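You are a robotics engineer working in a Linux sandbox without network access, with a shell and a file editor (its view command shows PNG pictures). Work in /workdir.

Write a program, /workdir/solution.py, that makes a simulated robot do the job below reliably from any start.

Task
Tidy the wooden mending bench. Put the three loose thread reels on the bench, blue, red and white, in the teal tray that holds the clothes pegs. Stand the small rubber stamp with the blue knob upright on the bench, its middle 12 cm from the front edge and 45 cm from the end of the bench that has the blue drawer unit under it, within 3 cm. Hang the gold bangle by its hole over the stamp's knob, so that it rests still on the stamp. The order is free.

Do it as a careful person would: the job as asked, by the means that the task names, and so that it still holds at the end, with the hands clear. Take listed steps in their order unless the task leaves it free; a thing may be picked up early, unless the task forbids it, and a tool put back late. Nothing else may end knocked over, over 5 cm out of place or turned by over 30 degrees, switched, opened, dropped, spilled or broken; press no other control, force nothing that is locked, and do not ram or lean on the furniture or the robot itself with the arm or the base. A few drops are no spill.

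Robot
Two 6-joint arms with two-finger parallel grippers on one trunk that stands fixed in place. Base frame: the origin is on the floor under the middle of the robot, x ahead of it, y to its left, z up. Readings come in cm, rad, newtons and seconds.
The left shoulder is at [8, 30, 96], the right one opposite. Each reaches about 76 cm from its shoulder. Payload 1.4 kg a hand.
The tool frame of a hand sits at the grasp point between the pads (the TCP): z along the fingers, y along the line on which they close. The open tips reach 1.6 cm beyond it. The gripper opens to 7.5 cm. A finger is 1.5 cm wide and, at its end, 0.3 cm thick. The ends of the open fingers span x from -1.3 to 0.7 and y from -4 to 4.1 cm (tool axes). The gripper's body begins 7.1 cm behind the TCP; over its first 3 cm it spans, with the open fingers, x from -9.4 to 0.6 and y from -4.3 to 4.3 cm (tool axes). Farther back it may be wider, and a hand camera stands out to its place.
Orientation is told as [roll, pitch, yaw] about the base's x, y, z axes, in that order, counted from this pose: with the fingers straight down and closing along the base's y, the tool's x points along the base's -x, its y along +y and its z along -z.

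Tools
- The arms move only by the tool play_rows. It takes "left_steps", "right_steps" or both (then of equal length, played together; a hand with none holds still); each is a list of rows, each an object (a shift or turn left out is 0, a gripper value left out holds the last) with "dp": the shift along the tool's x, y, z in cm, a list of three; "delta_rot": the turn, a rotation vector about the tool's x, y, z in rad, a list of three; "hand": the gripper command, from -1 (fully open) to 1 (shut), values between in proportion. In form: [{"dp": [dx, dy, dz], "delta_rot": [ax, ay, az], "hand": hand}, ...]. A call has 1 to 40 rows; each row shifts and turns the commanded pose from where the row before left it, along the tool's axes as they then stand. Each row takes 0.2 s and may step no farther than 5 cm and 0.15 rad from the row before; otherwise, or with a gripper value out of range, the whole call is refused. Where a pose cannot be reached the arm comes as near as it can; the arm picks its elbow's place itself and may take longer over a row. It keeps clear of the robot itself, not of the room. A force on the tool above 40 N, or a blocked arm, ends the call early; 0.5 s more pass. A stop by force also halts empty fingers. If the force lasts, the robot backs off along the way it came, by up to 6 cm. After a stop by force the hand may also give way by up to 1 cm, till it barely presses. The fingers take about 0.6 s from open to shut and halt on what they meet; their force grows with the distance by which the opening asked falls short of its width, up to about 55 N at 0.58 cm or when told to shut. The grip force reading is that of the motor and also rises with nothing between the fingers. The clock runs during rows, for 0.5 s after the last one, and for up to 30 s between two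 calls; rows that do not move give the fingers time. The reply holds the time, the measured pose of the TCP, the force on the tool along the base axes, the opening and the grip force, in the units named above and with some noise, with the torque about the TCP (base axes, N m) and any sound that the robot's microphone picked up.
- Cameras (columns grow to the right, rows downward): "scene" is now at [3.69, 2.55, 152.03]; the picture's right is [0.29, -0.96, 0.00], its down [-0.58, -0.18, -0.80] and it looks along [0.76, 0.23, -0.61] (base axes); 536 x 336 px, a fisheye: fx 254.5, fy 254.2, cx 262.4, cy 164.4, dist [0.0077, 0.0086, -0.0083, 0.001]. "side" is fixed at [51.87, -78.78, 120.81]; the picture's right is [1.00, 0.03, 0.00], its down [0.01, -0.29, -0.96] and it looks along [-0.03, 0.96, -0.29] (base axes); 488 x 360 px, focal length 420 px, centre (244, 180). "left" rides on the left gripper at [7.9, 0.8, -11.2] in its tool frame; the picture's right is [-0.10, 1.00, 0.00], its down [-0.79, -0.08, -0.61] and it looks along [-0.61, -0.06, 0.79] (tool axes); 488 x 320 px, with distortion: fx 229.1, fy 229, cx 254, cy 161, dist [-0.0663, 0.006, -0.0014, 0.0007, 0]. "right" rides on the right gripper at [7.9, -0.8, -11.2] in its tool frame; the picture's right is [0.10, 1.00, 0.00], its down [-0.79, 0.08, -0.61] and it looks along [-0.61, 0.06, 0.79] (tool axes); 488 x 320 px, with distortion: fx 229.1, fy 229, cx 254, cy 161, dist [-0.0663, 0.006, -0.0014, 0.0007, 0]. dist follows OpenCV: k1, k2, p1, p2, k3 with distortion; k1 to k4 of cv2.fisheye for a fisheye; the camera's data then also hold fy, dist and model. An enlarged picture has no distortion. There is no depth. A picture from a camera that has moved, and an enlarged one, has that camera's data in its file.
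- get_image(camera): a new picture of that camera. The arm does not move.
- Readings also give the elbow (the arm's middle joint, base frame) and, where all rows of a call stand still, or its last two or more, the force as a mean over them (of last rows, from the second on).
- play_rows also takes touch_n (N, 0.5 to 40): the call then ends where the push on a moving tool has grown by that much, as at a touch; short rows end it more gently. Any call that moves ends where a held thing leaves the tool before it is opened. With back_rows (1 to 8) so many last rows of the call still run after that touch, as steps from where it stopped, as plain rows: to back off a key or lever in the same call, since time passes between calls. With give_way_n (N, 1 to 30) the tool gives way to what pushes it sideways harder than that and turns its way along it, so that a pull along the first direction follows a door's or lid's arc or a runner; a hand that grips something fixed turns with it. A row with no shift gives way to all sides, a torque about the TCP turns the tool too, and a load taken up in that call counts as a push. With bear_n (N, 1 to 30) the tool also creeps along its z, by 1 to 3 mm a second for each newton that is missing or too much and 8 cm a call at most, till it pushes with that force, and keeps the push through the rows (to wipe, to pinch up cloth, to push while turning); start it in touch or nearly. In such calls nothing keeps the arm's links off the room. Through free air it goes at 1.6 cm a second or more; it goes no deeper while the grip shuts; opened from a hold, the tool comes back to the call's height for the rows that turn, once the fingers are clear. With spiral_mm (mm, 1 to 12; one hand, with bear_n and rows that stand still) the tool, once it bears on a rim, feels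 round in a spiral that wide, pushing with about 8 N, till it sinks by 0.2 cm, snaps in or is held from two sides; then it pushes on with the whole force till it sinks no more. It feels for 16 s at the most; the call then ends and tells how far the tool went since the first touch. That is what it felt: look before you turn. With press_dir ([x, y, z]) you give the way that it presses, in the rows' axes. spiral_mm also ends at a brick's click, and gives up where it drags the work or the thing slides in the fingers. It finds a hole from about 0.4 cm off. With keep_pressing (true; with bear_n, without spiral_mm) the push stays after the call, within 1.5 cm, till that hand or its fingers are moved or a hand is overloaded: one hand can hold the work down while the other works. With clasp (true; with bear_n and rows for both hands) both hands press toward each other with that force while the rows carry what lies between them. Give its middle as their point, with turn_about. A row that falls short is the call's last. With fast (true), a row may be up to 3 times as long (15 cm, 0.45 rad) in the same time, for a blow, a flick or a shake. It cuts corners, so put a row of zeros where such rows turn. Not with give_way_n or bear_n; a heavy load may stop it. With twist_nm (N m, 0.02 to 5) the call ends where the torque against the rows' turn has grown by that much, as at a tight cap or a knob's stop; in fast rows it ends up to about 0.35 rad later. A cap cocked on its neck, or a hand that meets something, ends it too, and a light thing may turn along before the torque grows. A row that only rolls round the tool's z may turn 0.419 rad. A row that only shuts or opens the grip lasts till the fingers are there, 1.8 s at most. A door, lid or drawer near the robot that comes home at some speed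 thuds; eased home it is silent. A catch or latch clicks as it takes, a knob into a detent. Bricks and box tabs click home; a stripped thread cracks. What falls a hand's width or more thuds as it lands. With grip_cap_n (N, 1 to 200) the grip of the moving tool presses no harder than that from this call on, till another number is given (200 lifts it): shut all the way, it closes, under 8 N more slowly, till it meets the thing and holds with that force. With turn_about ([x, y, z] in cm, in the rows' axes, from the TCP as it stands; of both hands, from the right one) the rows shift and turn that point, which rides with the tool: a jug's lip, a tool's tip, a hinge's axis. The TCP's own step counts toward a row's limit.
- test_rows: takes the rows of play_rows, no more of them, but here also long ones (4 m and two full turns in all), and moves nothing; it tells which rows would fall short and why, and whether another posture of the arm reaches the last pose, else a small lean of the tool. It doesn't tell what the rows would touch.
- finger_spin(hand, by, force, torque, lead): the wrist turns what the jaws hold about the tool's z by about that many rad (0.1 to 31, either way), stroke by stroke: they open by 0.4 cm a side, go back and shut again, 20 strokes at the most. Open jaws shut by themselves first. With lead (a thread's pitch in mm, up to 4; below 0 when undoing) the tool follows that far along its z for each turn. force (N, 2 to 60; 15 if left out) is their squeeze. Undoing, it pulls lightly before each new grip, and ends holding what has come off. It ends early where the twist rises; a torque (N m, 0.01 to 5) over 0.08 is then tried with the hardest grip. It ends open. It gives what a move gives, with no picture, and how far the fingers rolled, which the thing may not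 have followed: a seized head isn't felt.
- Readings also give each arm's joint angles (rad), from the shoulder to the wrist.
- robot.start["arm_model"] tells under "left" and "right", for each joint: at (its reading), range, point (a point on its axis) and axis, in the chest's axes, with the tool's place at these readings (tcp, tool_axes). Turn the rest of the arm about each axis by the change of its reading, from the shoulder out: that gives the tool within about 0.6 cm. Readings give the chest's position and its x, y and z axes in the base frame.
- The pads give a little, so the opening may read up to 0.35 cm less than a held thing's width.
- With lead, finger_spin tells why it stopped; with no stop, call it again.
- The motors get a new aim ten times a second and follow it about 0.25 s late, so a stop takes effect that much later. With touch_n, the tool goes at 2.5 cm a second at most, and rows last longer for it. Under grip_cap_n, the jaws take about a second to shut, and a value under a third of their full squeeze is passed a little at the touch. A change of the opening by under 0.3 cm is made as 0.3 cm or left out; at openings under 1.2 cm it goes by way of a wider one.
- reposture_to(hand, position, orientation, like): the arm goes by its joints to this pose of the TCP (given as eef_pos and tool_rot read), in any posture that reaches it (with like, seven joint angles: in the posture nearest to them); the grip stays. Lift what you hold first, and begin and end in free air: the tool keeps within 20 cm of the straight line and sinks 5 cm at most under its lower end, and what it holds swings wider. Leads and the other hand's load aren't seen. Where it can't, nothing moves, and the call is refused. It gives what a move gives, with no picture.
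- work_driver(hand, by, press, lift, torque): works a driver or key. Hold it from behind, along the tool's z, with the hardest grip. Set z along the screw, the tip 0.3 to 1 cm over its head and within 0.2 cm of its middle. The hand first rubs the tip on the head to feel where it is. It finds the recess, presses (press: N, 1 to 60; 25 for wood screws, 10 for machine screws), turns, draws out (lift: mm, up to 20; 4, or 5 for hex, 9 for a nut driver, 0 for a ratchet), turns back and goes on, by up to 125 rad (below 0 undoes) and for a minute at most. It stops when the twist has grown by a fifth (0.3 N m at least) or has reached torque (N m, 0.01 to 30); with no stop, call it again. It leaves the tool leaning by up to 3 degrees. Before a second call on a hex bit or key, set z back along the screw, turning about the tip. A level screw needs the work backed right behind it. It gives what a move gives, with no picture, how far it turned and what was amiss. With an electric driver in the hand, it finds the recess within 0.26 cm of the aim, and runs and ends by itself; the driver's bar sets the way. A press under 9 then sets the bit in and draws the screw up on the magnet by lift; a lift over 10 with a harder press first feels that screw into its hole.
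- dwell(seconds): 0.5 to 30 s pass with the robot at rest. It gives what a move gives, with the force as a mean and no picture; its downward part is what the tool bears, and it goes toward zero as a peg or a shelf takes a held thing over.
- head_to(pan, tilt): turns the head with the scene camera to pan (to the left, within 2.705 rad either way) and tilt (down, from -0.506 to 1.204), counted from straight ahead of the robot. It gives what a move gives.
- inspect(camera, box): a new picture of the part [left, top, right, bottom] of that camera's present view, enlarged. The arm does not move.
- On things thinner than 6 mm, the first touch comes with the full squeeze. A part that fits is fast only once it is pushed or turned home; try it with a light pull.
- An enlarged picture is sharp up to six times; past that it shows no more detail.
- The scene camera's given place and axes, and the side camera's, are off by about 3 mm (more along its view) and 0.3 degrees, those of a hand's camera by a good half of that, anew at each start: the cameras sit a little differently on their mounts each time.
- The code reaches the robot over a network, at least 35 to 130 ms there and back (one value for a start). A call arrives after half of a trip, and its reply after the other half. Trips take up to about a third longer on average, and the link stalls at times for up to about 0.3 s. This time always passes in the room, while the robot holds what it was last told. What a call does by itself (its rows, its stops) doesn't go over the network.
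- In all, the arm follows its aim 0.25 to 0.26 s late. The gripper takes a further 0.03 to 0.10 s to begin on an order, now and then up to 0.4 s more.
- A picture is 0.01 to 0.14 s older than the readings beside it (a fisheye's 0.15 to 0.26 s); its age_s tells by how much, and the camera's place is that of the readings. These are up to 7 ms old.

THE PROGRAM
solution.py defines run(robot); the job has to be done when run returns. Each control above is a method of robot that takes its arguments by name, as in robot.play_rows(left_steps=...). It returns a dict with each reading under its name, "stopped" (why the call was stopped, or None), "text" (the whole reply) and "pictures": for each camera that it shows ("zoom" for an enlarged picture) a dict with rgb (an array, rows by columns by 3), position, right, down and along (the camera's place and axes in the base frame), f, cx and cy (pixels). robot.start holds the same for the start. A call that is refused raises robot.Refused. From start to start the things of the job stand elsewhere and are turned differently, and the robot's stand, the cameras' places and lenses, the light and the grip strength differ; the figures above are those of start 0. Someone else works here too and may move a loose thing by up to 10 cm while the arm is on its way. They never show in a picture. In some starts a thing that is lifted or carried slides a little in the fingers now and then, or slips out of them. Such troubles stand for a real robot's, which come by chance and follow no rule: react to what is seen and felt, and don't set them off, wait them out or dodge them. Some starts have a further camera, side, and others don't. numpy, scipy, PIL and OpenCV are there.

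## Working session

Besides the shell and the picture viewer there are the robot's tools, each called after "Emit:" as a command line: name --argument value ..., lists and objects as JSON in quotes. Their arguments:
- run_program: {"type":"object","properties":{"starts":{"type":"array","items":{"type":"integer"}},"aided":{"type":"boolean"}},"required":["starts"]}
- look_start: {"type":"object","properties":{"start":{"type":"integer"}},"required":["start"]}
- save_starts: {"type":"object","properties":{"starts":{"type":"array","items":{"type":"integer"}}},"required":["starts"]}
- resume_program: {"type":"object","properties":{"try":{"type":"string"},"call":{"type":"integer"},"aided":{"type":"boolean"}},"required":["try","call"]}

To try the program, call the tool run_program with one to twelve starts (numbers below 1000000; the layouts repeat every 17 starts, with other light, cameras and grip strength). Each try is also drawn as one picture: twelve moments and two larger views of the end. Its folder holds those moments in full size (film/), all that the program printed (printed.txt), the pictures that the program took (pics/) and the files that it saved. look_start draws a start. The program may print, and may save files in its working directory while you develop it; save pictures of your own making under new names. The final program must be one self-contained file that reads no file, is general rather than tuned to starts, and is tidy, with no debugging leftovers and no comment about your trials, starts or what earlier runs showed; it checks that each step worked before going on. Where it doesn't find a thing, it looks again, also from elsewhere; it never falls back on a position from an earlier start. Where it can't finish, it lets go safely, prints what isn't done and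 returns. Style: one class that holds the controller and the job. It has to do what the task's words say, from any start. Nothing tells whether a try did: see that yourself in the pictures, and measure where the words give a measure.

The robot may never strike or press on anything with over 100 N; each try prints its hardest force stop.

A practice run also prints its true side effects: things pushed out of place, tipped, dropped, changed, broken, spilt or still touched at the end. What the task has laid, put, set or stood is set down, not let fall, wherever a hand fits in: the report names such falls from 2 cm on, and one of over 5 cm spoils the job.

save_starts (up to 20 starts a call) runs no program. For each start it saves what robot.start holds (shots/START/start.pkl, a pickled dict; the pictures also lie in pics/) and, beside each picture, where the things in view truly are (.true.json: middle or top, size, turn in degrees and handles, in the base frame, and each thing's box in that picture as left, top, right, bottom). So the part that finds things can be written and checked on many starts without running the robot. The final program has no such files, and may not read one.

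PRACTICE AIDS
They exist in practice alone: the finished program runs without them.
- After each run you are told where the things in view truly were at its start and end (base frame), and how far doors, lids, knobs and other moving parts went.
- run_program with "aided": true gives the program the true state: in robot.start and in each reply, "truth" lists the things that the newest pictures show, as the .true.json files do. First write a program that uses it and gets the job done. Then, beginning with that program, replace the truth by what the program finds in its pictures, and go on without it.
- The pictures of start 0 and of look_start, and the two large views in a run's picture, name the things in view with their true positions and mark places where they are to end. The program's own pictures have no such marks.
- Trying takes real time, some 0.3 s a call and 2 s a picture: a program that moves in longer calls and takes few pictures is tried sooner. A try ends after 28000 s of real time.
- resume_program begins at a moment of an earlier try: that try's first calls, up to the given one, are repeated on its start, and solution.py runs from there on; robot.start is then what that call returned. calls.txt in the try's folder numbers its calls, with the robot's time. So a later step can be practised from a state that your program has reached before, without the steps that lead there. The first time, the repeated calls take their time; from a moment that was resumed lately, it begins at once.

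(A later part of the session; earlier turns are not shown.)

```bash
cd /workdir && sed -n 420,860p job.py
```

```text
    def read_pose(self, hand, reading=None):
        reading = reading or self.reading
        axes = Rotation.from_euler('xyz', reading[hand + '_tool_rot']).as_matrix() @ np.diag([-1.0, 1, -1])
        return np.array(reading[hand + '_eef_pos'], float), axes

    def pose(self, hand):
        (place, axes), (shift, twist) = self.read_pose(hand), self.error[hand]
        return place + axes @ shift, axes @ twist

    def as_read(self, hand, place, axes):
        shift, twist = self.error[hand]
        return place - axes @ twist.T @ shift, axes @ twist.T

    def opening(self, hand):
        return self.reading[hand + '_grip_width']

    @staticmethod
    def bearing(hand, place):
        return heading(place - [6, 30 * SIDE[hand], 0])

    @staticmethod
    def reach(hand, place):
        return apart(place, np.array([6, 30 * SIDE[hand], 0]))

    def reachable(self, hand, poses):
        """For each pose, whether the arm gets there with its elbow bent and no joint at a limit."""
        arm = self.arms[hand]
        places, axes = map(np.array, zip(*(self.as_read(hand, *pose) for pose in poses)))
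        wanted = Rotation.from_matrix(axes @ arm.axes.T)
        joints = np.tile([0, 0.5, 1.5, 0.5, 1.57, 0], (len(places), 1))
        joints[:, 0] = arm.spins[0, 2] * heading((places - arm.points[0]).T)
        for _ in range(25):
            tip, spin, slope = self.kinematics(hand, joints)
            miss = np.c_[places - tip, 20 * (wanted * spin.inv()).as_rotvec()]
            step = np.linalg.solve(slope @ slope.transpose(0, 2, 1) + 2 * np.eye(6), slope @ miss[..., None])[..., 0]
            joints = np.clip(joints + np.clip(step, -0.4, 0.4), arm.limits[:, 0] + 0.08, arm.limits[:, 1] - 0.08)
        return (np.linalg.norm(miss, axis=1) < 0.15) & (joints[:, 2] > 0.66) & (joints[:, 2] < 2.6)

    def joint_steps(self, hand, place, axes):
        """How far each joint is from a nearby pose, and how the joints move the tool."""
        now, now_axes = self.read_pose(hand)
        slope = self.kinematics(hand, self.joints(hand)[None])[2][0]
        miss = np.r_[place - now, 20 * turn_of(axes @ now_axes.T)]
        return np.linalg.solve(slope @ slope.T + 2 * np.eye(6), slope @ miss), slope

    def play(self, hand, aims, step):
        """Lead the commanded pose through these aims, and ease it into the last."""
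        poses = [self.aim[hand]]
        for aim in aims:
            poses += between(poses[-1], aim, step)
        poses[-1:] = [blend(poses[-2], poses[-1], share) for share in (0.55, 0.85, 0.97, 1)]
        for first in range(0, len(poses) - 1, 40):
            part = poses[first:first + 41]
            rows = [{'dp': (a[1].T @ (b[0] - a[0])).tolist(), 'delta_rot': turn_of(a[1].T @ b[1]).tolist()}
                    for a, b in zip(part, part[1:])]
            self.reading = self.robot.play_rows(**{hand + '_steps': rows})
            self.aim[hand] = self.read_pose(hand) if self.reading['stopped'] else part[-1]
            if hand in self.held and self.opening(hand) < self.held[hand].width - 0.5:
                name = self.held.pop(hand).name
                del self.things[name]
                raise Setback(f'the {name} has left the hand')
            if self.reading['stopped']:
                raise Setback(self.reading['stopped'])

    def move(self, hand, place, axes, tolerance=0.3, step=1.5, corrections=2):
        """A short straight move that makes up for the friction of the soft joints. Tells whether it got there."""
        arm, (place, axes) = self.arms[hand], self.as_read(hand, place, axes)
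        for _ in range(1 + corrections):
            now, now_axes = self.read_pose(hand)
            if np.abs(place - now).max() < tolerance and np.linalg.norm(turn_of(axes.T @ now_axes)) < 0.03:
                return True
            need, slope = self.joint_steps(hand, place, axes)
            lag, before = self.joint_steps(hand, *self.aim[hand])[0], self.joints(hand)
            lead = np.sign(need) * np.clip(lag * np.sign(need), arm.friction, 0.025)
            lead = np.where(abs(need) < 0.002, lag / 2, lead) @ slope
            self.play(hand, [(place + lead[:3], turn(lead[3:] / 20) @ axes)], step)
            lag, moved = self.joint_steps(hand, *self.aim[hand])[0], self.joints(hand) - before
            arm.friction += 0.3 * (abs(moved) > 0.008) * (np.clip(lag * np.sign(moved), 0, 0.02) - arm.friction)
        return np.abs(place - self.read_pose(hand)[0]).max() < tolerance + 0.4

    def set_opening(self, hand, opening, force=20):
        rows = [{'hand': 1 - opening / 3.75}]
        self.reading = self.robot.play_rows(**{hand + '_steps': rows}, grip_cap_n=force)

    def clearance(self, poses, points, but=()):
        """The least gap between these tool-frame points and the things on the bench, for each pose."""
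        places, axes = map(np.array, zip(*poses))
        cloud = points @ axes.transpose(0, 2, 1) + places[:, None]
        gaps = [distance_to(thing, cloud).min(1) for name, thing in self.things.items() if name not in but]
        return np.min(gaps + [cloud[..., 2].min(1) - BENCH + 1.5], 0)

    def travel(self, hand, place, axes):
        """Go to a pose by the lowest of a few routes that is within reach and clears the things."""
        start, load = self.pose(hand), self.held.get(hand)
        points = hand_points(self.opening(hand))
        if load:
            points = np.vstack([points, thing_points(load.name) @ load.axes.T + load.place])
        but = [load.name] if load else []
        enough = min(2.0, self.clearance([start, (place, axes)], points, but).min() - 0.1)
        best = None
        for height in np.arange(BENCH + 4 if load else TRAVEL_HEIGHT, TRAVEL_HEIGHT + 7, 1.5):
            for back in (0, 4, 9):
                route = [(p + UP * max(height - p[2], 0) - back * turn(self.bearing(hand, p) * UP)[:, 0], r)
                         for p, r in (start, (place, axes))] + [(place, axes)]
                poses = [pose for a, b in zip([start] + route, route) for pose in between(a, b, 1.5)]
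                gap = self.clearance(poses, points, but).min()
                if (best is None or gap > best[0]) and self.reachable(hand, route[:2]).all():
                    best = gap, route
                if best and best[0] >= enough:
                    return self.play(hand, [self.as_read(hand, *pose) for pose in best[1]], 2.5 if load else 3.5)
        if best is None or best[0] < min(0.3, enough):
            raise Setback('no free way for the hand')
        return self.play(hand, [self.as_read(hand, *pose) for pose in best[1]], 2.0)

    def park(self, hand):
        """Take the hand up and out of the scene camera's view of the things."""
        spot = np.array([25.0, 44 * SIDE[hand], BENCH + 19]), tool_axes(0.5 * SIDE[hand], 0.3)
        place, axes = self.pose(hand)
        if np.linalg.norm(place - spot[0]) > 5:
            way = turn(self.bearing(hand, place) * UP)[:, 0]
            spare = np.clip(self.reach(hand, place) - 48, 0, 6)
            above = place + UP * max(TRAVEL_HEIGHT + 1 - place[2], 0) - spare * way
            self.play(hand, [self.as_read(hand, above, axes), self.as_read(hand, *spot)], 3.5)

    # ------------------------------------------------------------------ scene camera

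    def zoom(self, name, camera, points):
        """An enlarged view that takes in these points."""
        pixels = project(camera, points)
        half = np.maximum(np.ptp(pixels, axis=0) / 2, 45)
        middle = (pixels.min(0) + pixels.max(0)) / 2
        half = np.minimum(half, camera.size / 2)
        middle = np.clip(middle, half, camera.size - half)
        box = [int(edge) for edge in (*(middle - half), *(middle + half))]
        return view_of(self.robot.inspect(camera=name, box=box)['pictures']['zoom'])

    def turn_head(self, pan, tilt):
        self.reading = self.robot.head_to(pan=pan, tilt=tilt)
        self.reading = self.robot.dwell(seconds=0.5)
        self.head = view_of(self.robot.get_image(camera='scene')['pictures']['scene'])

    def scene_view(self, points):
        view = self.zoom('scene', self.head, points)
        ball = 5.5 * unit(lattice([-1, 0, 1], [-1, 0, 1], [-1, 0, 1]))
        for hand in SIDE:
            place, axes = self.pose(hand)
            for side in (1, -1):
                hide(view, finger_points(self.opening(hand) - 0.6, side) * [1, 1.15, 1] @ axes.T + place)
            hide(view, lattice([-9.5, 3], [-4.5, 4.5], [-7, -19]) @ axes.T + place)
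            hide(view, lattice([0, 10.5], [-2.5, 2.5], [-10, -14]) @ axes.T + place)
            hide(view, np.vstack([place - 19 * axes[:, 2] + ball, self.reading[hand + '_elbow'] + ball]))
        return view

    def measure_bench(self):
        """Find the front edge and the end that has the blue drawer unit under it, and from them the stamp's place."""
        xs, ys = np.arange(20, 80, 0.5), np.arange(-130, 130, 0.5)
        pixels = project(self.head, lattice(xs, ys, [BENCH]).reshape(len(xs), len(ys), 3))
        wood = (sample(self.head.maps['wood'], pixels) > 0.5) & (sample(self.head.light, pixels) > -0.45)
        wood = cv2.morphologyEx(wood.astype(np.uint8), cv2.MORPH_OPEN, np.ones((7, 7), np.uint8))
        count, labels, stats, _ = cv2.connectedComponentsWithStats(wood)
        if count < 2:
            raise Setback('the bench is not in sight')
        top = labels == 1 + stats[1:, cv2.CC_STAT_AREA].argmax()
        row = np.argmax(top.sum(1) > 0.5 * top.sum(1).max())
        ends = ys[np.flatnonzero(top[row:].sum(0) > 20)[[0, -1]]]
        drawers = (sample(self.head.maps['blue'], pixels)[:row] > 0.5).sum(0) * (ys > ends[0]) * (ys < ends[1])
        if drawers.sum() < 50:
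            raise Setback('the drawer unit is not in sight')
        side = 1 if np.average(ys, weights=drawers) > ends.mean() else -1
        corner = np.array([xs[row], ends[int(side > 0)], BENCH])
        view = self.scene_view(corner + lattice([-6, 32], [8 * side, -75 * side], [0]))
        front, self.inward = bench_edge(view, corner + [0, -40 * side, 0], -np.eye(3)[0], 28)
        along = side * np.cross(UP, self.inward)
        end, _ = bench_edge(view, corner + 14 * self.inward, along, 10)
        self.goal = front + FROM_FRONT * self.inward + ((end - front) @ along - FROM_END) * along

    def bench_points(self, depths, sides):
        """Points of the bench top, by depth from its front edge and by distance to the left of the stamp's place."""
        return self.goal + (lattice(depths, sides) - [FROM_FRONT, 0]) @ [self.inward, np.cross(UP, self.inward)]

    def search(self, view, name, lying):
        """The best fit of a thing anywhere on the working part of the bench."""
        if name == 'tray':
            yaws, step = np.arange(0, np.pi, np.pi / 24), 1.0
        elif lying:
            yaws, step = np.arange(0, 2 * np.pi if name == 'stamp' else np.pi, np.pi / 10), 0.4
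        else:
            yaws, step = np.arange(0, np.pi, np.pi / 8) if name == 'stamp' else [0], 0.4
        attitudes = [turn(yaw * UP) @ turn([np.pi / 2 * lying, 0, 0]) for yaw in yaws]
        poses = [(tile + half_height(name, axes) * UP, axes) for axes in attitudes
                 for tile in self.bench_points(np.arange(3, 36, 8), np.arange(-44, 37, 8))]
        fit = best_fit(view, name, poses, lattice(span(4, step), span(4, step), [0]), [2, 2, 1e-3, 1e-3, 1e-3, 0.2],
                       0.7 * step)
        return self.track(view, fit)

    @staticmethod
    def track(view, thing):
        """The best fit of a thing near its last known pose."""
        yaws = {'tray': span(0.06, 0.03), 'stamp': span(0.25, 0.25)}.get(thing.name, [0])
        poses = [(thing.place, turn(yaw * UP) @ thing.axes) for yaw in yaws]
        return best_fit(view, thing.name, poses, lattice(span(1.5, 0.25), span(1.5, 0.25), [0]),
                        [2, 2, 1e-3, 1e-3, 1e-3, 0.15])

    def hung_bangle(self):
        """The best fit of the bangle round the stamp's knob, level on the block or tipped off it."""
        stamp = self.things['stamp']
        view = without(self.scene_view(surroundings(stamp, 4)), 'blue')
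        foot, shifts = flat(stamp.place) + BENCH * UP, lattice(span(0.9, 0.3), span(0.9, 0.3), [0])
        level = [refine(view, 'bangle', flat(foot) + (BLOCK_TOP + RING_TUBE) * UP + shift, np.eye(3),
                        [1, 1, 0.01, 0.003, 0.003, 1e-3]) for shift in shifts[::2]]
        lows = [turn(angle * UP)[:, 0] for angle in np.arange(12) * np.pi / 6]
        poses = [(foot + low + (RING_TUBE + 3 * tilt) * UP, turn(tilt * np.cross(UP, low)))
                 for low in lows for tilt in (0.45, 0.62)]
        tipped = best_fit(view, 'bangle', poses, shifts, [0.3, 0.3, 0.01, 0.01, 0.01, 1e-3])
        level = max(level, key=lambda fit: fit.score)
        self.dbg = level.score, tipped.score
        return level if level.score > 0.85 * tipped.score else tipped

    def fits_of(self, name):
        """Fits of a thing in the scene: where it was, and then wherever else it may have got to."""
        known, stamp = self.things.get(name), self.things.get('stamp')
        may_hang = name == 'bangle' and stamp is not None and upright(stamp)
        hung = may_hang and known and nested(known, stamp)
        if known:
            view = self.unhidden(self.scene, known)
            yield self.hung_bangle() if hung else self.track(view, known)
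            if sample(view.free, project(view, outline(view, name, known.place, known.axes)[0])).mean() < 0.6:
                return                              # it is hidden
        others = [thing for other, thing in self.things.items() if other not in (name, 'tray', 'bangle')]
        view = without(self.scene, things=others)
        yield self.search(view, name, lying=False)
        if name in REELS + ('stamp',):
            yield self.search(view, name, lying=True)
        if may_hang and not hung:
            yield self.hung_bangle()

    def survey(self):
        """Update what the scene camera shows of the things; returns the names of those that it has found."""
        self.scene = self.scene_view(self.bench_points([-2, 34], [-48, 36]))
        found = set()
        for name in ('tray', 'stamp', 'bangle') + REELS:
            if all(load.name != name for load in self.held.values()):
                fit = next((fit for fit in self.fits_of(name) if fit.score >= FOUND), None)
                if fit:
                    self.things[name] = fit
                    found.add(name)
        return found

    def survey_fully(self):
        """Survey with the arms out of the way, from several head poses if something is missing."""
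        for hand in SIDE:
            self.park(hand)
        found = set()
        for pan, tilt in ((0, 0.9), (0.3, 0.75), (-0.3, 1.0), (0, 0.9)):
            self.turn_head(pan, tilt)
            try:
                if self.goal is None:
                    self.measure_bench()
            except Setback as setback:
                print(setback)
                continue
            found |= self.survey()
            if len(found) == len(SOLIDS):
                break
        if 'tray' in found and (self.pegs is None or apart(self.pegs.tray_place, self.things['tray'].place) > 1):
            self.map_pegs()
        return found

    def over_rim(self, eye, points):
        """Which of these points in the tray the eye sees over its rim."""
        tray = self.things['tray']
        at_rim = points + (eye - points) * (RIM - points[..., 2:]) / np.maximum(eye[2] - points[..., 2:], 0.1)
        return (np.abs((at_rim - tray.place) @ tray.axes)[..., :2] < [9.4, 5.9]).all(-1)

    def map_pegs(self):
        """Chart, in the tray's frame, the pegs' colours and how far from toppling a reel stands on them."""
        tray = self.things['tray']
        view = self.scene_view(thing_points('tray') @ tray.axes.T + tray.place)
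        xs, ys = span(9, 0.15), span(5.4, 0.15)
        grid = lattice(xs, ys, [0]).reshape(len(xs), len(ys), 3)
        level = flat(grid @ tray.axes.T + tray.place)
        top, side = level + PEG_TOP * UP, level + (PEG_TOP - 0.8) * UP
        pegs = sample(view.maps['teal'], project(view, top)) < 0.5
        pegs &= (sample(view.maps['teal'], project(view, side)) < 0.5) | ~self.over_rim(view.position, side)
        margin = np.full(pegs.shape, np.inf)
        foot = lattice(span(1.2, 0.15), span(1.2, 0.15))
        for angle in np.arange(12) * np.pi / 6:
            out = np.where(np.hypot(*foot.T) < 1.25, foot @ [np.cos(angle), np.sin(angle)], -9).reshape(17, 17)
            reach = np.full(pegs.shape, -1.0)
            for limit in np.arange(0, 1.2, 0.1):
                reach[cv2.dilate(pegs.astype(np.uint8), (out >= limit).astype(np.uint8), borderValue=0) > 0] = limit
            margin = np.minimum(margin, reach)
        margin = cv2.GaussianBlur(margin, (0, 0), 2.5)
        inside = (np.abs(grid[..., 0]) < 6.4) & (np.abs(grid[..., 1]) < 3.9)
        marks = grid[::3, ::3].reshape(-1, 3) + (PEG_TOP - 0.5 - tray.place[2]) * UP
        self.pegs = Record(tray_place=tray.place, spots=grid[inside], margins=margin[inside], marks=marks,
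                           colours=peg_colours(view, marks @ tray.axes.T + tray.place))

    # ------------------------------------------------------------------ hand cameras

    def hand_view(self, hand, points):
        """An enlarged view from the hand, placed by what is known of the hand's error, with the fingers hidden."""
        camera = camera_of(self.robot.start['pictures'][hand])
        place, axes = self.pose(hand)

        def carry(view, old_place, old_axes):
            spin = axes @ old_axes.T
            view.position, view.axes = place + spin @ (view.position - old_place), spin @ view.axes

        carry(camera, *self.read_pose(hand, self.robot.start))
        view = self.zoom(hand, camera, points)
        carry(view, *self.read_pose(hand))
        for side in (1, -1):
            hide(view, finger_points(self.opening(hand), side) @ axes.T + place)
        return view

    def sightline_gaps(self, eye, thing):
        """For each other thing, how near it comes to the lines from the eye to points all over this one."""
        targets = (0.8 * thing_points(thing.name)[::5]) @ thing.axes.T + thing.place
        lines = eye + np.linspace(0.1, 0.95, 18)[:, None, None] * (targets - eye)
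        return {name: distance_to(other, lines).min(0) for name, other in self.things.items() if name != thing.name}

    def unhidden(self, view, thing):
        """The view without whatever stands in front of this thing."""
        blocking = [self.things[name] for name, gaps in self.sightline_gaps(view.position, thing).items()
                    if gaps.min() < 0.5 and not nested(self.things[name], thing)]
        return without(view, 'blue' if thing.name == 'bangle' else None, blocking)

    def sight(self, hand, thing, margin, view=None):
        """Look at a resting thing from the hand, to learn where the hand truly is. Tells whether it was there."""
        view = self.unhidden(view or self.hand_view(hand, surroundings(thing, margin + 0.7)), thing)
        ray = unit(thing.place - view.position)
        across = unit(np.cross(ray, UP))
        shifts = lattice(span(margin, 0.2), span(margin, 0.2), span(0.7 * margin, 1.0))
        shifts = shifts @ [across, np.cross(ray, across), ray]
        seen = best_fit(view, thing.name, [(thing.place, thing.axes)], shifts, [2] * 3 + [0.07] * 3)
        if seen.score < FOUND - 0.05 or np.linalg.norm(seen.place - thing.place) > 1.3 * margin:
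            return False
        self.correct(hand, thing.place, seen.place, thing.axes[:, 2], seen.axes[:, 2])
        return True

    def sight_pegs(self, hand):
        """Look at the pegs from a hand that is over the tray, to learn where it truly is."""
        tray = self.things['tray']
        marks = self.pegs.marks @ tray.axes.T + tray.place
        reels = [self.things[name] for name in REELS if self.in_tray(name)] + [self.load_in_room(hand)]
        view = without(self.hand_view(hand, marks), things=reels)
        shown = self.over_rim(view.position, marks)
        if shown.mean() < 0.15:
            return
        shift, alike = match_pegs(view, marks[shown], self.pegs.colours[shown])
        if alike < 0.45:
            raise Setback('the pegs are not where they were')
        below = flat(self.load_in_room(hand).place) + PEG_TOP * UP
        self.correct(hand, below, below + shift, UP, UP)

    def correct(self, hand, known, seen, known_axis, seen_axis):
        """Change the hand's error so that a point and an axis that it has seen come to lie where they are known."""
        place, axes = self.pose(hand)
        lever = seen - (place - 18 * axes[:, 2])                # the error is mostly a turn at the wrist
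        slope = np.vstack([np.cross(np.eye(3), lever).T / 0.7, np.cross(np.eye(3), seen_axis).T / 0.025,
                           np.eye(3) / (0.025 if hand in self.sighted else 0.07)])
        miss = np.r_[(known - seen) / 0.7, (known_axis - seen_axis) / 0.025, 0, 0, 0]
        spin = turn(np.linalg.lstsq(slope, miss, rcond=None)[0])
        read_place, read_axes = self.read_pose(hand)
        self.error[hand] = read_axes.T @ (known + spin @ (place - seen) - read_place), read_axes.T @ spin @ axes
        self.sighted.add(hand)

    def load_in_room(self, hand):
        (place, axes), load = self.pose(hand), self.held[hand]
        return Record(name=load.name, place=place + axes @ load.place, axes=axes @ load.axes)

    def check_load(self, hand, resting=False, view=None):
        """See whether the held thing has shifted: over the bench as the fingers shut, or in them since."""
        load, (place, axes) = self.load_in_room(hand), self.pose(hand)
        view = self.unhidden(view or self.hand_view(hand, surroundings(load, 2.0)), load)
        stays = [(load.place, load.axes)]
        if resting:
            seen = best_fit(view, load.name, stays, lattice(span(0.8, 0.2), span(0.8, 0.2), [0]),
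                            [0.1, 0.1, 0.02, 0.005, 0.005, 0.05])
        else:
            seen = best_fit(view, load.name, stays, lattice([0], [0], np.arange(-1.5, 0.5, 0.1)),
                            [0.015, 0.015, 0.1, 0.004, 0.004, 0.004])
            spins = [turn(angle * axes[:, 1]) for angle in span(0.6, 0.15)]
            give = [0.03, 0.005]
            if load.name == 'bangle':               # it can also roll about the part that is held
                spins += [turn(angle * np.cross(axes[:, 1], load.axes[:, 2])) for angle in span(0.6, 0.15)]
                give = [0.1, 0.05]
            poses = [(place + spin @ (load.place - place), spin @ load.axes) for spin in spins]
            swung = best_fit(view, load.name, poses, lattice(span(1.2, 0.2), [0], span(1.2, 0.2)) @ axes.T,
                             [0.1, give[0], 0.1, give[1], 0.05, give[1]], frame=axes)
            if swung.score > max(1.2 * seen.score + 0.03, FOUND):
                seen = swung
        if seen.score >= FOUND - 0.1:
            self.held[hand].place, self.held[hand].axes = axes.T @ (seen.place - place), axes.T @ seen.axes

    # ------------------------------------------------------------------ planning

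    def grips(self, hand, thing):
        """Ways to take a thing, as records of cost, tool pose, opening and the width to expect."""
        bearing, axis = self.bearing(hand, thing.place), thing.axes[:, 2]
        swings = span(1.0, 0.2)
        if not upright(thing):
            swings = wrap(heading(axis) + np.arange(4) * np.pi / 2 - bearing)
        for swing, pitch in lattice(swings[abs(swings) < 1.3], np.arange(0.35, 0.9, 0.1)):
            cost, axes = abs(swing) + 2 * abs(pitch - 0.5), tool_axes(bearing + swing, pitch)
            if thing.name == 'bangle':
                tilt = turn(turn_between(UP, np.sign(axis[2]) * axis))
                for side in (1, -1):
                    axes = tool_axes(bearing + swing, pitch, -0.25 * side)
                    place = side * RING_RADIUS * unit(flat(axes[:, 1])) - axes @ [-0.1, 0, 1.1]
                    place = tips_at(place, axes, 1.0, -RING_TUBE - 0.05)
                    yield Record(cost=cost + 0.3 * (side != SIDE[hand]), place=thing.place + tilt @ place,
                                 axes=tilt @ axes, opening=2.6, width=0.9)
            elif upright(thing):
                rise, width = (2.1, 3.05) if thing.name == 'stamp' else (1.0, 2.55)
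                yield Record(cost=cost, place=thing.place + rise * UP + axes @ [0.25, 0, 0], axes=axes,
                             opening=width + 2.2, width=width)
            elif thing.name in REELS:
                width = 4.0 if abs(axes[:, 1] @ axis) > 0.7 else 2.5
                place = tips_at(thing.place - axes @ [-0.2, 0, 0.8], axes, width, BENCH + 0.3)
                yield Record(cost=cost, place=place, axes=axes, opening=width + 2.2, width=width)

    @staticmethod
    def approach(thing, place, axes):
        """The poses from which a hand looks before it goes to this one: from well back, and from just above."""
        back = -unit(flat(axes[:, 2]))
        top = thing.place[2] + half_height(thing.name, thing.axes)
        far = flat(place + 11 * back) + UP * max(TRAVEL_HEIGHT, top + 4)
        near = flat(place + 1.5 * back) + UP * (top + 3.0)
        return (far, axes), (near, axes)

    def drops(self, hand, load, axes, spots):
        """The best tool pose in which to set a load down at one of the spots, or None."""
        along = (axes @ load.axes)[:, 2]
        rest = np.sign(along[2]) * UP if abs(along[2]) > 0.75 else unit(flat(along))
        axes = turn(turn_between(along, rest)) @ axes
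        height = half_height(load.name, axes @ load.axes)
        points, load_points = hand_points(load.opening), thing_points(load.name) @ load.axes.T + load.place
        options = []
```

```bash
cd /workdir && sed -n '860,$p' job.py; cat mk.sh; cat ed.py
```

```text
        options = []
        for spot in spots:
            but = (load.name, 'stamp') if spot.on == 'stamp' else (load.name,)
            for swing in span(1.0, 0.2):
                turned = turn((self.bearing(hand, spot.place) + swing - heading(-axes[:, 0])) * UP) @ axes
                place = spot.place + height * UP - turned @ load.place
                poses = [(place + rise * UP, turned) for rise in (0, 1.5, 3, spot.rise)]
                gap = min(self.clearance(poses, points, but).min(), self.clearance(poses[1:], load_points, but).min())
                cost = spot.cost + abs(swing) + 4 * max(1.3 - gap, 0) + spot.turn_cost(turned, turned @ load.axes)
                if gap > 0.2:
                    options.append(Record(cost=cost, place=place, axes=turned, spot=spot))
        options = sorted(options, key=lambda option: option.cost)[:40]
        if options:
            fine = self.reachable(hand, [(o.place + rise * UP, o.axes) for o in options for rise in (0, o.spot.rise + 1)])
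            return next((o for o, ok in zip(options, fine.reshape(-1, 2).all(1)) if ok), None)
        return None

    def plan(self, thing, spots):
        """The cheapest hand and grip that can take a thing to one of the spots, or None."""
        options = []
        for hand in SIDE:
            grips = list(self.grips(hand, thing))
            if not grips:
                continue
            fine = self.reachable(hand, [pose for grip in grips for pose in (
                (grip.place, grip.axes), (grip.place + 4.5 * UP, grip.axes), *self.approach(thing, grip.place, grip.axes))])
            for grip in (grip for grip, ok in zip(grips, fine.reshape(-1, 4).all(1)) if ok):
                far, near = self.approach(thing, grip.place, grip.axes)
                gap = self.clearance(between(near, (grip.place, grip.axes), 1.0) + [near], hand_points(grip.opening),
                                     [thing.name]).min()
                grip.hand, grip.cost = hand, grip.cost + 4 * max(1.3 - gap, 0) + self.reach(hand, thing.place) / 30
                for place, weight in ((far[0], 2), (near[0], 3), (grip.place, 1)):
                    gaps = self.sightline_gaps(place + grip.axes @ [7.9, 0, -11.2], thing)
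                    grip.cost += weight * ramp(np.min([*gaps.values()], 0), 0.8, 0).mean()
                for other in self.failed_grips:
                    if other.hand == hand and apart(other.place, grip.place) < 2:
                        grip.cost += 3 * ramp(np.linalg.norm(turn_of(other.axes.T @ grip.axes)), 0.7, 0)
                if gap > 0.2:
                    options.append(grip)
        best, failed = None, set()
        for grip in sorted(options, key=lambda grip: grip.cost):
            kind = grip.hand, *np.round(grip.axes[2], 2)
            if best and grip.cost > best.total - 0.3:
                break
            if kind not in failed:
                drop = self.drops(grip.hand, self.as_load(thing, grip, grip.place, grip.axes), grip.axes, spots)
                if drop is None:
                    failed.add(kind)
                elif best is None or grip.cost + drop.cost < best.total:
                    best, grip.total = grip, grip.cost + drop.cost
        return best

    @staticmethod
    def as_load(thing, grip, place, axes):
        return Record(name=thing.name, place=axes.T @ (thing.place - place), axes=axes.T @ thing.axes, width=grip.width,
                      opening=grip.width + (1.0 if thing.name == 'bangle' else 1.6))

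    @staticmethod
    def spot(place, rise, cost=0.0, on='bench', turn_cost=lambda tool, thing: 0):
        """A place of support, how high above it a load arrives, and what makes one way of setting it down better."""
        return Record(place=place, rise=rise, cost=cost, on=on, turn_cost=turn_cost)

    def tray_spots(self, name):
        """Steady places on the pegs, apart from the reels there and out of the way to those still on the bench."""
        tray = self.things['tray']
        places = flat(self.pegs.spots @ tray.axes.T + tray.place) + PEG_TOP * UP
        costs = 8 * (1 - self.pegs.margins) - 0.15 * (places - tray.place) @ self.inward
        for other in (self.things[other] for other in REELS if other != name and other in self.things):
            way = turn(self.bearing('right', other.place) * UP)[:, 0]
            if self.in_tray(other.name):
                lane = other.place + np.clip((places - other.place) @ way, 0, 10)[:, None] * way
                costs += 4 * np.maximum(4.2 - apart(places, other.place), 0) ** 2
                costs += 2 * ramp(apart(places, lane), 3.5, 2)
            else:
                lane = other.place + np.clip((places - other.place) @ way, -18, 0)[:, None] * way
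                costs += 0.5 * np.maximum(6 - apart(places, lane), 0)
        spots, costs = [], costs - costs.min()
        for _ in range(3):
            k = costs.argmin()
            spots.append(self.spot(places[k], 4.6, costs[k], on='tray'))
            costs = np.where(apart(places, places[k]) < 2.5, np.inf, costs)
        return spots

    def stamp_spots(self, _):
        """The block should lie across the way a hand comes in, so that the bangle is held over one of its ends."""
        hand = min(SIDE, key=lambda hand: self.reach(hand, self.things.get('bangle', self.things['stamp']).place))
        across = self.bearing(hand, self.goal) + np.pi / 2
        return [self.spot(self.goal, 2.2, turn_cost=lambda tool, thing: 1.5 * max(
            abs(wrap(heading(thing[:, 0]) - across, np.pi)) - 0.3, 0))]

    def knob_spots(self, _):
        stamp = self.things['stamp']
        return [self.spot(flat(stamp.place) + BLOCK_TOP * UP, 6.6, on='stamp', turn_cost=lambda tool, thing: 2 * max(
            abs(wrap(heading(tool[:, 1]) - heading(stamp.axes[:, 0]), np.pi)) - 0.25, 0))]

    def bare_spots(self, name):
        """Bare wood that both arms reach, away from the other things and from the stamp's place."""
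        places = self.bench_points(np.arange(6, 20, 2), np.arange(-18, 19, 2))
        around = places[:, None] + lattice(span(4, 1), span(4, 1), [0])
        pixels = project(self.scene, around)
        bare = (sample(self.scene.maps['wood'], pixels) * sample(self.scene.free, pixels)).mean(1) > 0.95
        for other, thing in self.things.items():
            bare &= (distance_to(thing, places + UP) > 5.5) | (other == name)
        bare &= (apart(places, self.goal) > 9.5) | (name != 'bangle')
        places = sorted(places[bare], key=lambda place: np.hypot(place[0] - 35, place[1]))[:6]
        return [self.spot(place, 2.2, 0.2 * k) for k, place in enumerate(places)]

    # ------------------------------------------------------------------ handling

    def pick(self, thing, grip):
        hand = grip.hand
        self.park('left' if hand == 'right' else 'right')
        far, near = self.approach(thing, grip.place, grip.axes)
        self.travel(hand, *far)
        self.set_opening(hand, grip.opening)
        self.survey()
        if apart(self.things[thing.name].place, thing.place) > 0.6:
            raise Setback(f'the {thing.name} has been moved')
        self.failed_grips.append(grip)
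        if not self.sight(hand, thing, 3.0 if hand in self.sighted else 4.0):
            raise Setback(f'the {thing.name} is not where it was')
        self.travel(hand, *near)
        if not self.sight(hand, thing, 1.6):
            raise Setback(f'the {thing.name} is not where it was')
        self.move(hand, *near, tolerance=0.7, corrections=1)
        if not self.move(hand, grip.place + 1.0 * UP, grip.axes, tolerance=0.4):
            raise Setback(f'the hand is blocked on its way to the {thing.name}')
        self.sight(hand, thing, 1.0)
        self.move(hand, grip.place, grip.axes, tolerance=0.25, step=0.5, corrections=1)
        self.set_opening(hand, 0)
        if abs(self.opening(hand) - grip.width) > 0.45:
            self.set_opening(hand, grip.opening)
            raise Setback(f'the fingers have missed the {thing.name}')
        self.failed_grips.pop()
        place, axes = self.pose(hand)
        self.held[hand] = self.as_load(thing, grip, place, axes)
        self.check_load(hand, resting=True)
        self.move(hand, place + 2.0 * UP, grip.axes, tolerance=0.7, corrections=1)

    def drop_pose(self, hand, spots):
        drop = self.drops(hand, self.held[hand], self.pose(hand)[1], spots)
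        if drop is None:
            raise Setback(f'no way to set the {self.held[hand].name} down')
        return drop

    def line_up(self, hand, spot):
        """Look at the load and at what it goes onto; returns the pose in which to set it down."""
        if spot.on == 'stamp':
            stamp = self.things['stamp']
            view = self.hand_view(hand, np.vstack([surroundings(self.load_in_room(hand), 1.5),
                                                   surroundings(stamp, 1.5)]))
            self.check_load(hand, view=view)
            if not self.sight(hand, stamp, 1.6, view):
                raise Setback('the stamp is not where it was')
        else:
            self.check_load(hand)
            if spot.on == 'tray':
                self.sight_pegs(hand)
        return self.drop_pose(hand, [spot])

    def put(self, hand, find_spots):
        name = self.held[hand].name
        drop = self.drop_pose(hand, find_spots(name))
        for _ in range(3):
            self.travel(hand, drop.place + drop.spot.rise * UP, drop.axes)
            self.survey()
            spots, before = find_spots(name), drop.spot
            for spot in spots:
                spot.cost += 0.5 * (apart(spot.place, before.place) > 1)
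            drop = self.drop_pose(hand, spots)
            if apart(drop.spot.place, before.place) <= 1:
                break
        else:
            raise Setback('things keep moving')
        for rise, tolerance in ((drop.spot.rise, 0.5), (1.5, 0.4)):
            drop = self.line_up(hand, drop.spot)
            self.move(hand, drop.place + rise * UP, drop.axes, tolerance)
        drop = self.line_up(hand, drop.spot)
        self.move(hand, drop.place + 0.7 * UP, drop.axes, tolerance=0.25, step=0.7, corrections=1)
        self.move(hand, drop.place - 0.1 * UP, drop.axes, tolerance=0.25, step=0.4, corrections=1)
        if self.pose(hand)[0][2] > drop.place[2] + 1.0:
            raise Setback(f'the {name} does not get down')
        self.release(hand)

    def release(self, hand):
        """Open the fingers a little and draw them off upward."""
        thing, load = self.load_in_room(hand), self.held.pop(hand)
        along = thing.axes[:, 2]
        rest = np.sign(along[2]) * UP if upright(thing) else unit(flat(along))
        thing.axes = turn(turn_between(along, rest)) @ thing.axes
        self.things[thing.name] = thing
        self.set_opening(hand, load.opening)
        place, axes = self.pose(hand)
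        aside = 1.2 * unit(flat(place - thing.place)) * (thing.name == 'bangle')
        self.move(hand, place + 1.8 * UP, axes, tolerance=0.7, step=0.6, corrections=1)
        self.move(hand, place + 5 * UP + aside, axes, tolerance=1.0, corrections=0)

    def transfer(self, name, find_spots):
        thing = self.things[name]
        grip = self.plan(thing, find_spots(name))
        if grip is None:
            find_spots = self.bare_spots            # hand it on by way of the bench
            grip = self.plan(thing, find_spots(name))
        if grip is None:
            raise Setback(f'no way to take the {name}')
        self.pick(thing, grip)
        self.put(grip.hand, find_spots)

    def recover(self):
        """Set down whatever is still in a hand, and look at the bench afresh."""
        for hand in list(self.held):
            try:
                self.put(hand, self.bare_spots)
            except Setback as setback:
                print(setback)
                if hand in self.held:
                    load, (place, axes) = self.load_in_room(hand), self.pose(hand)
                    spare = load.place[2] - half_height(load.name, load.axes) - BENCH
                    self.move(hand, place - spare * UP, axes, step=0.5, corrections=0)
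                    self.release(hand)
        self.survey_fully()

    # ------------------------------------------------------------------ the job

    def in_tray(self, name):
        return {'tray', name} <= self.things.keys() and nested(self.things['tray'], self.things[name])

    def stamp_stands(self):
        stamp = self.things['stamp']
        return upright(stamp) and apart(stamp.place, self.goal) < 1.8

    def bangle_hangs(self):
        bangle, stamp = self.things['bangle'], self.things['stamp']
        return upright(stamp) and apart(bangle.place, stamp.place) < 1.5 and bangle.place[2] > BLOCK_TOP

    def open_steps(self):
        """What is left to do, as (thing, its spots), the most pressing first."""
        known = self.things.keys()
        reels = [name for name in REELS if {name, 'tray'} <= known and not self.in_tray(name)]
        steps = [(name, self.tray_spots) for name in sorted(reels, key=lambda name: self.things[name].place[0])]
        if 'stamp' in known and not self.stamp_stands():
            if 'bangle' in known and apart(self.things['bangle'].place, self.goal) < 8:
                steps.append(('bangle', self.bare_spots))
            else:
                steps.append(('stamp', self.stamp_spots))
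        elif {'stamp', 'bangle'} <= known and not self.bangle_hangs():
            steps.append(('bangle', self.knob_spots))
        return steps

    def run(self):
        self.survey_fully()
        checked = False
        while True:
            steps = [step for step in self.open_steps() if self.tries[step[0]] < TRIES]
            if not steps and checked:
                break
            checked = not steps
            try:
                if steps:
                    self.tries[steps[0][0]] += 1
                    self.transfer(*steps[0])
                else:
                    self.survey_fully()
            except Setback as setback:
                print('setback:', setback)
                self.recover()
        print('left:', [step[0] for step in self.open_steps()])


def run(robot):
    BenchJob(robot).run()
cp job.py solution.py; printf "\nimport sys; sys.path.insert(0,'/workdir'); import hook; hook.install(globals())\n" >> solution.py
class Ed:
    def __init__(e,f='/workdir/job.py'): e.f=f; e.s=open(f).read()
    def rep(e,a,b,n=1):
        assert e.s.count(a)==n,(e.s.count(a),a); e.s=e.s.replace(a,b)
    def cut(e,a,b,new):
        assert e.s.count(a)==1,(e.s.count(a),a); i=e.s.index(a); j=e.s.index(b,i); e.s=e.s[:i]+new+e.s[j:]
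    def save(e): open(e.f,'w').write(e.s)
```

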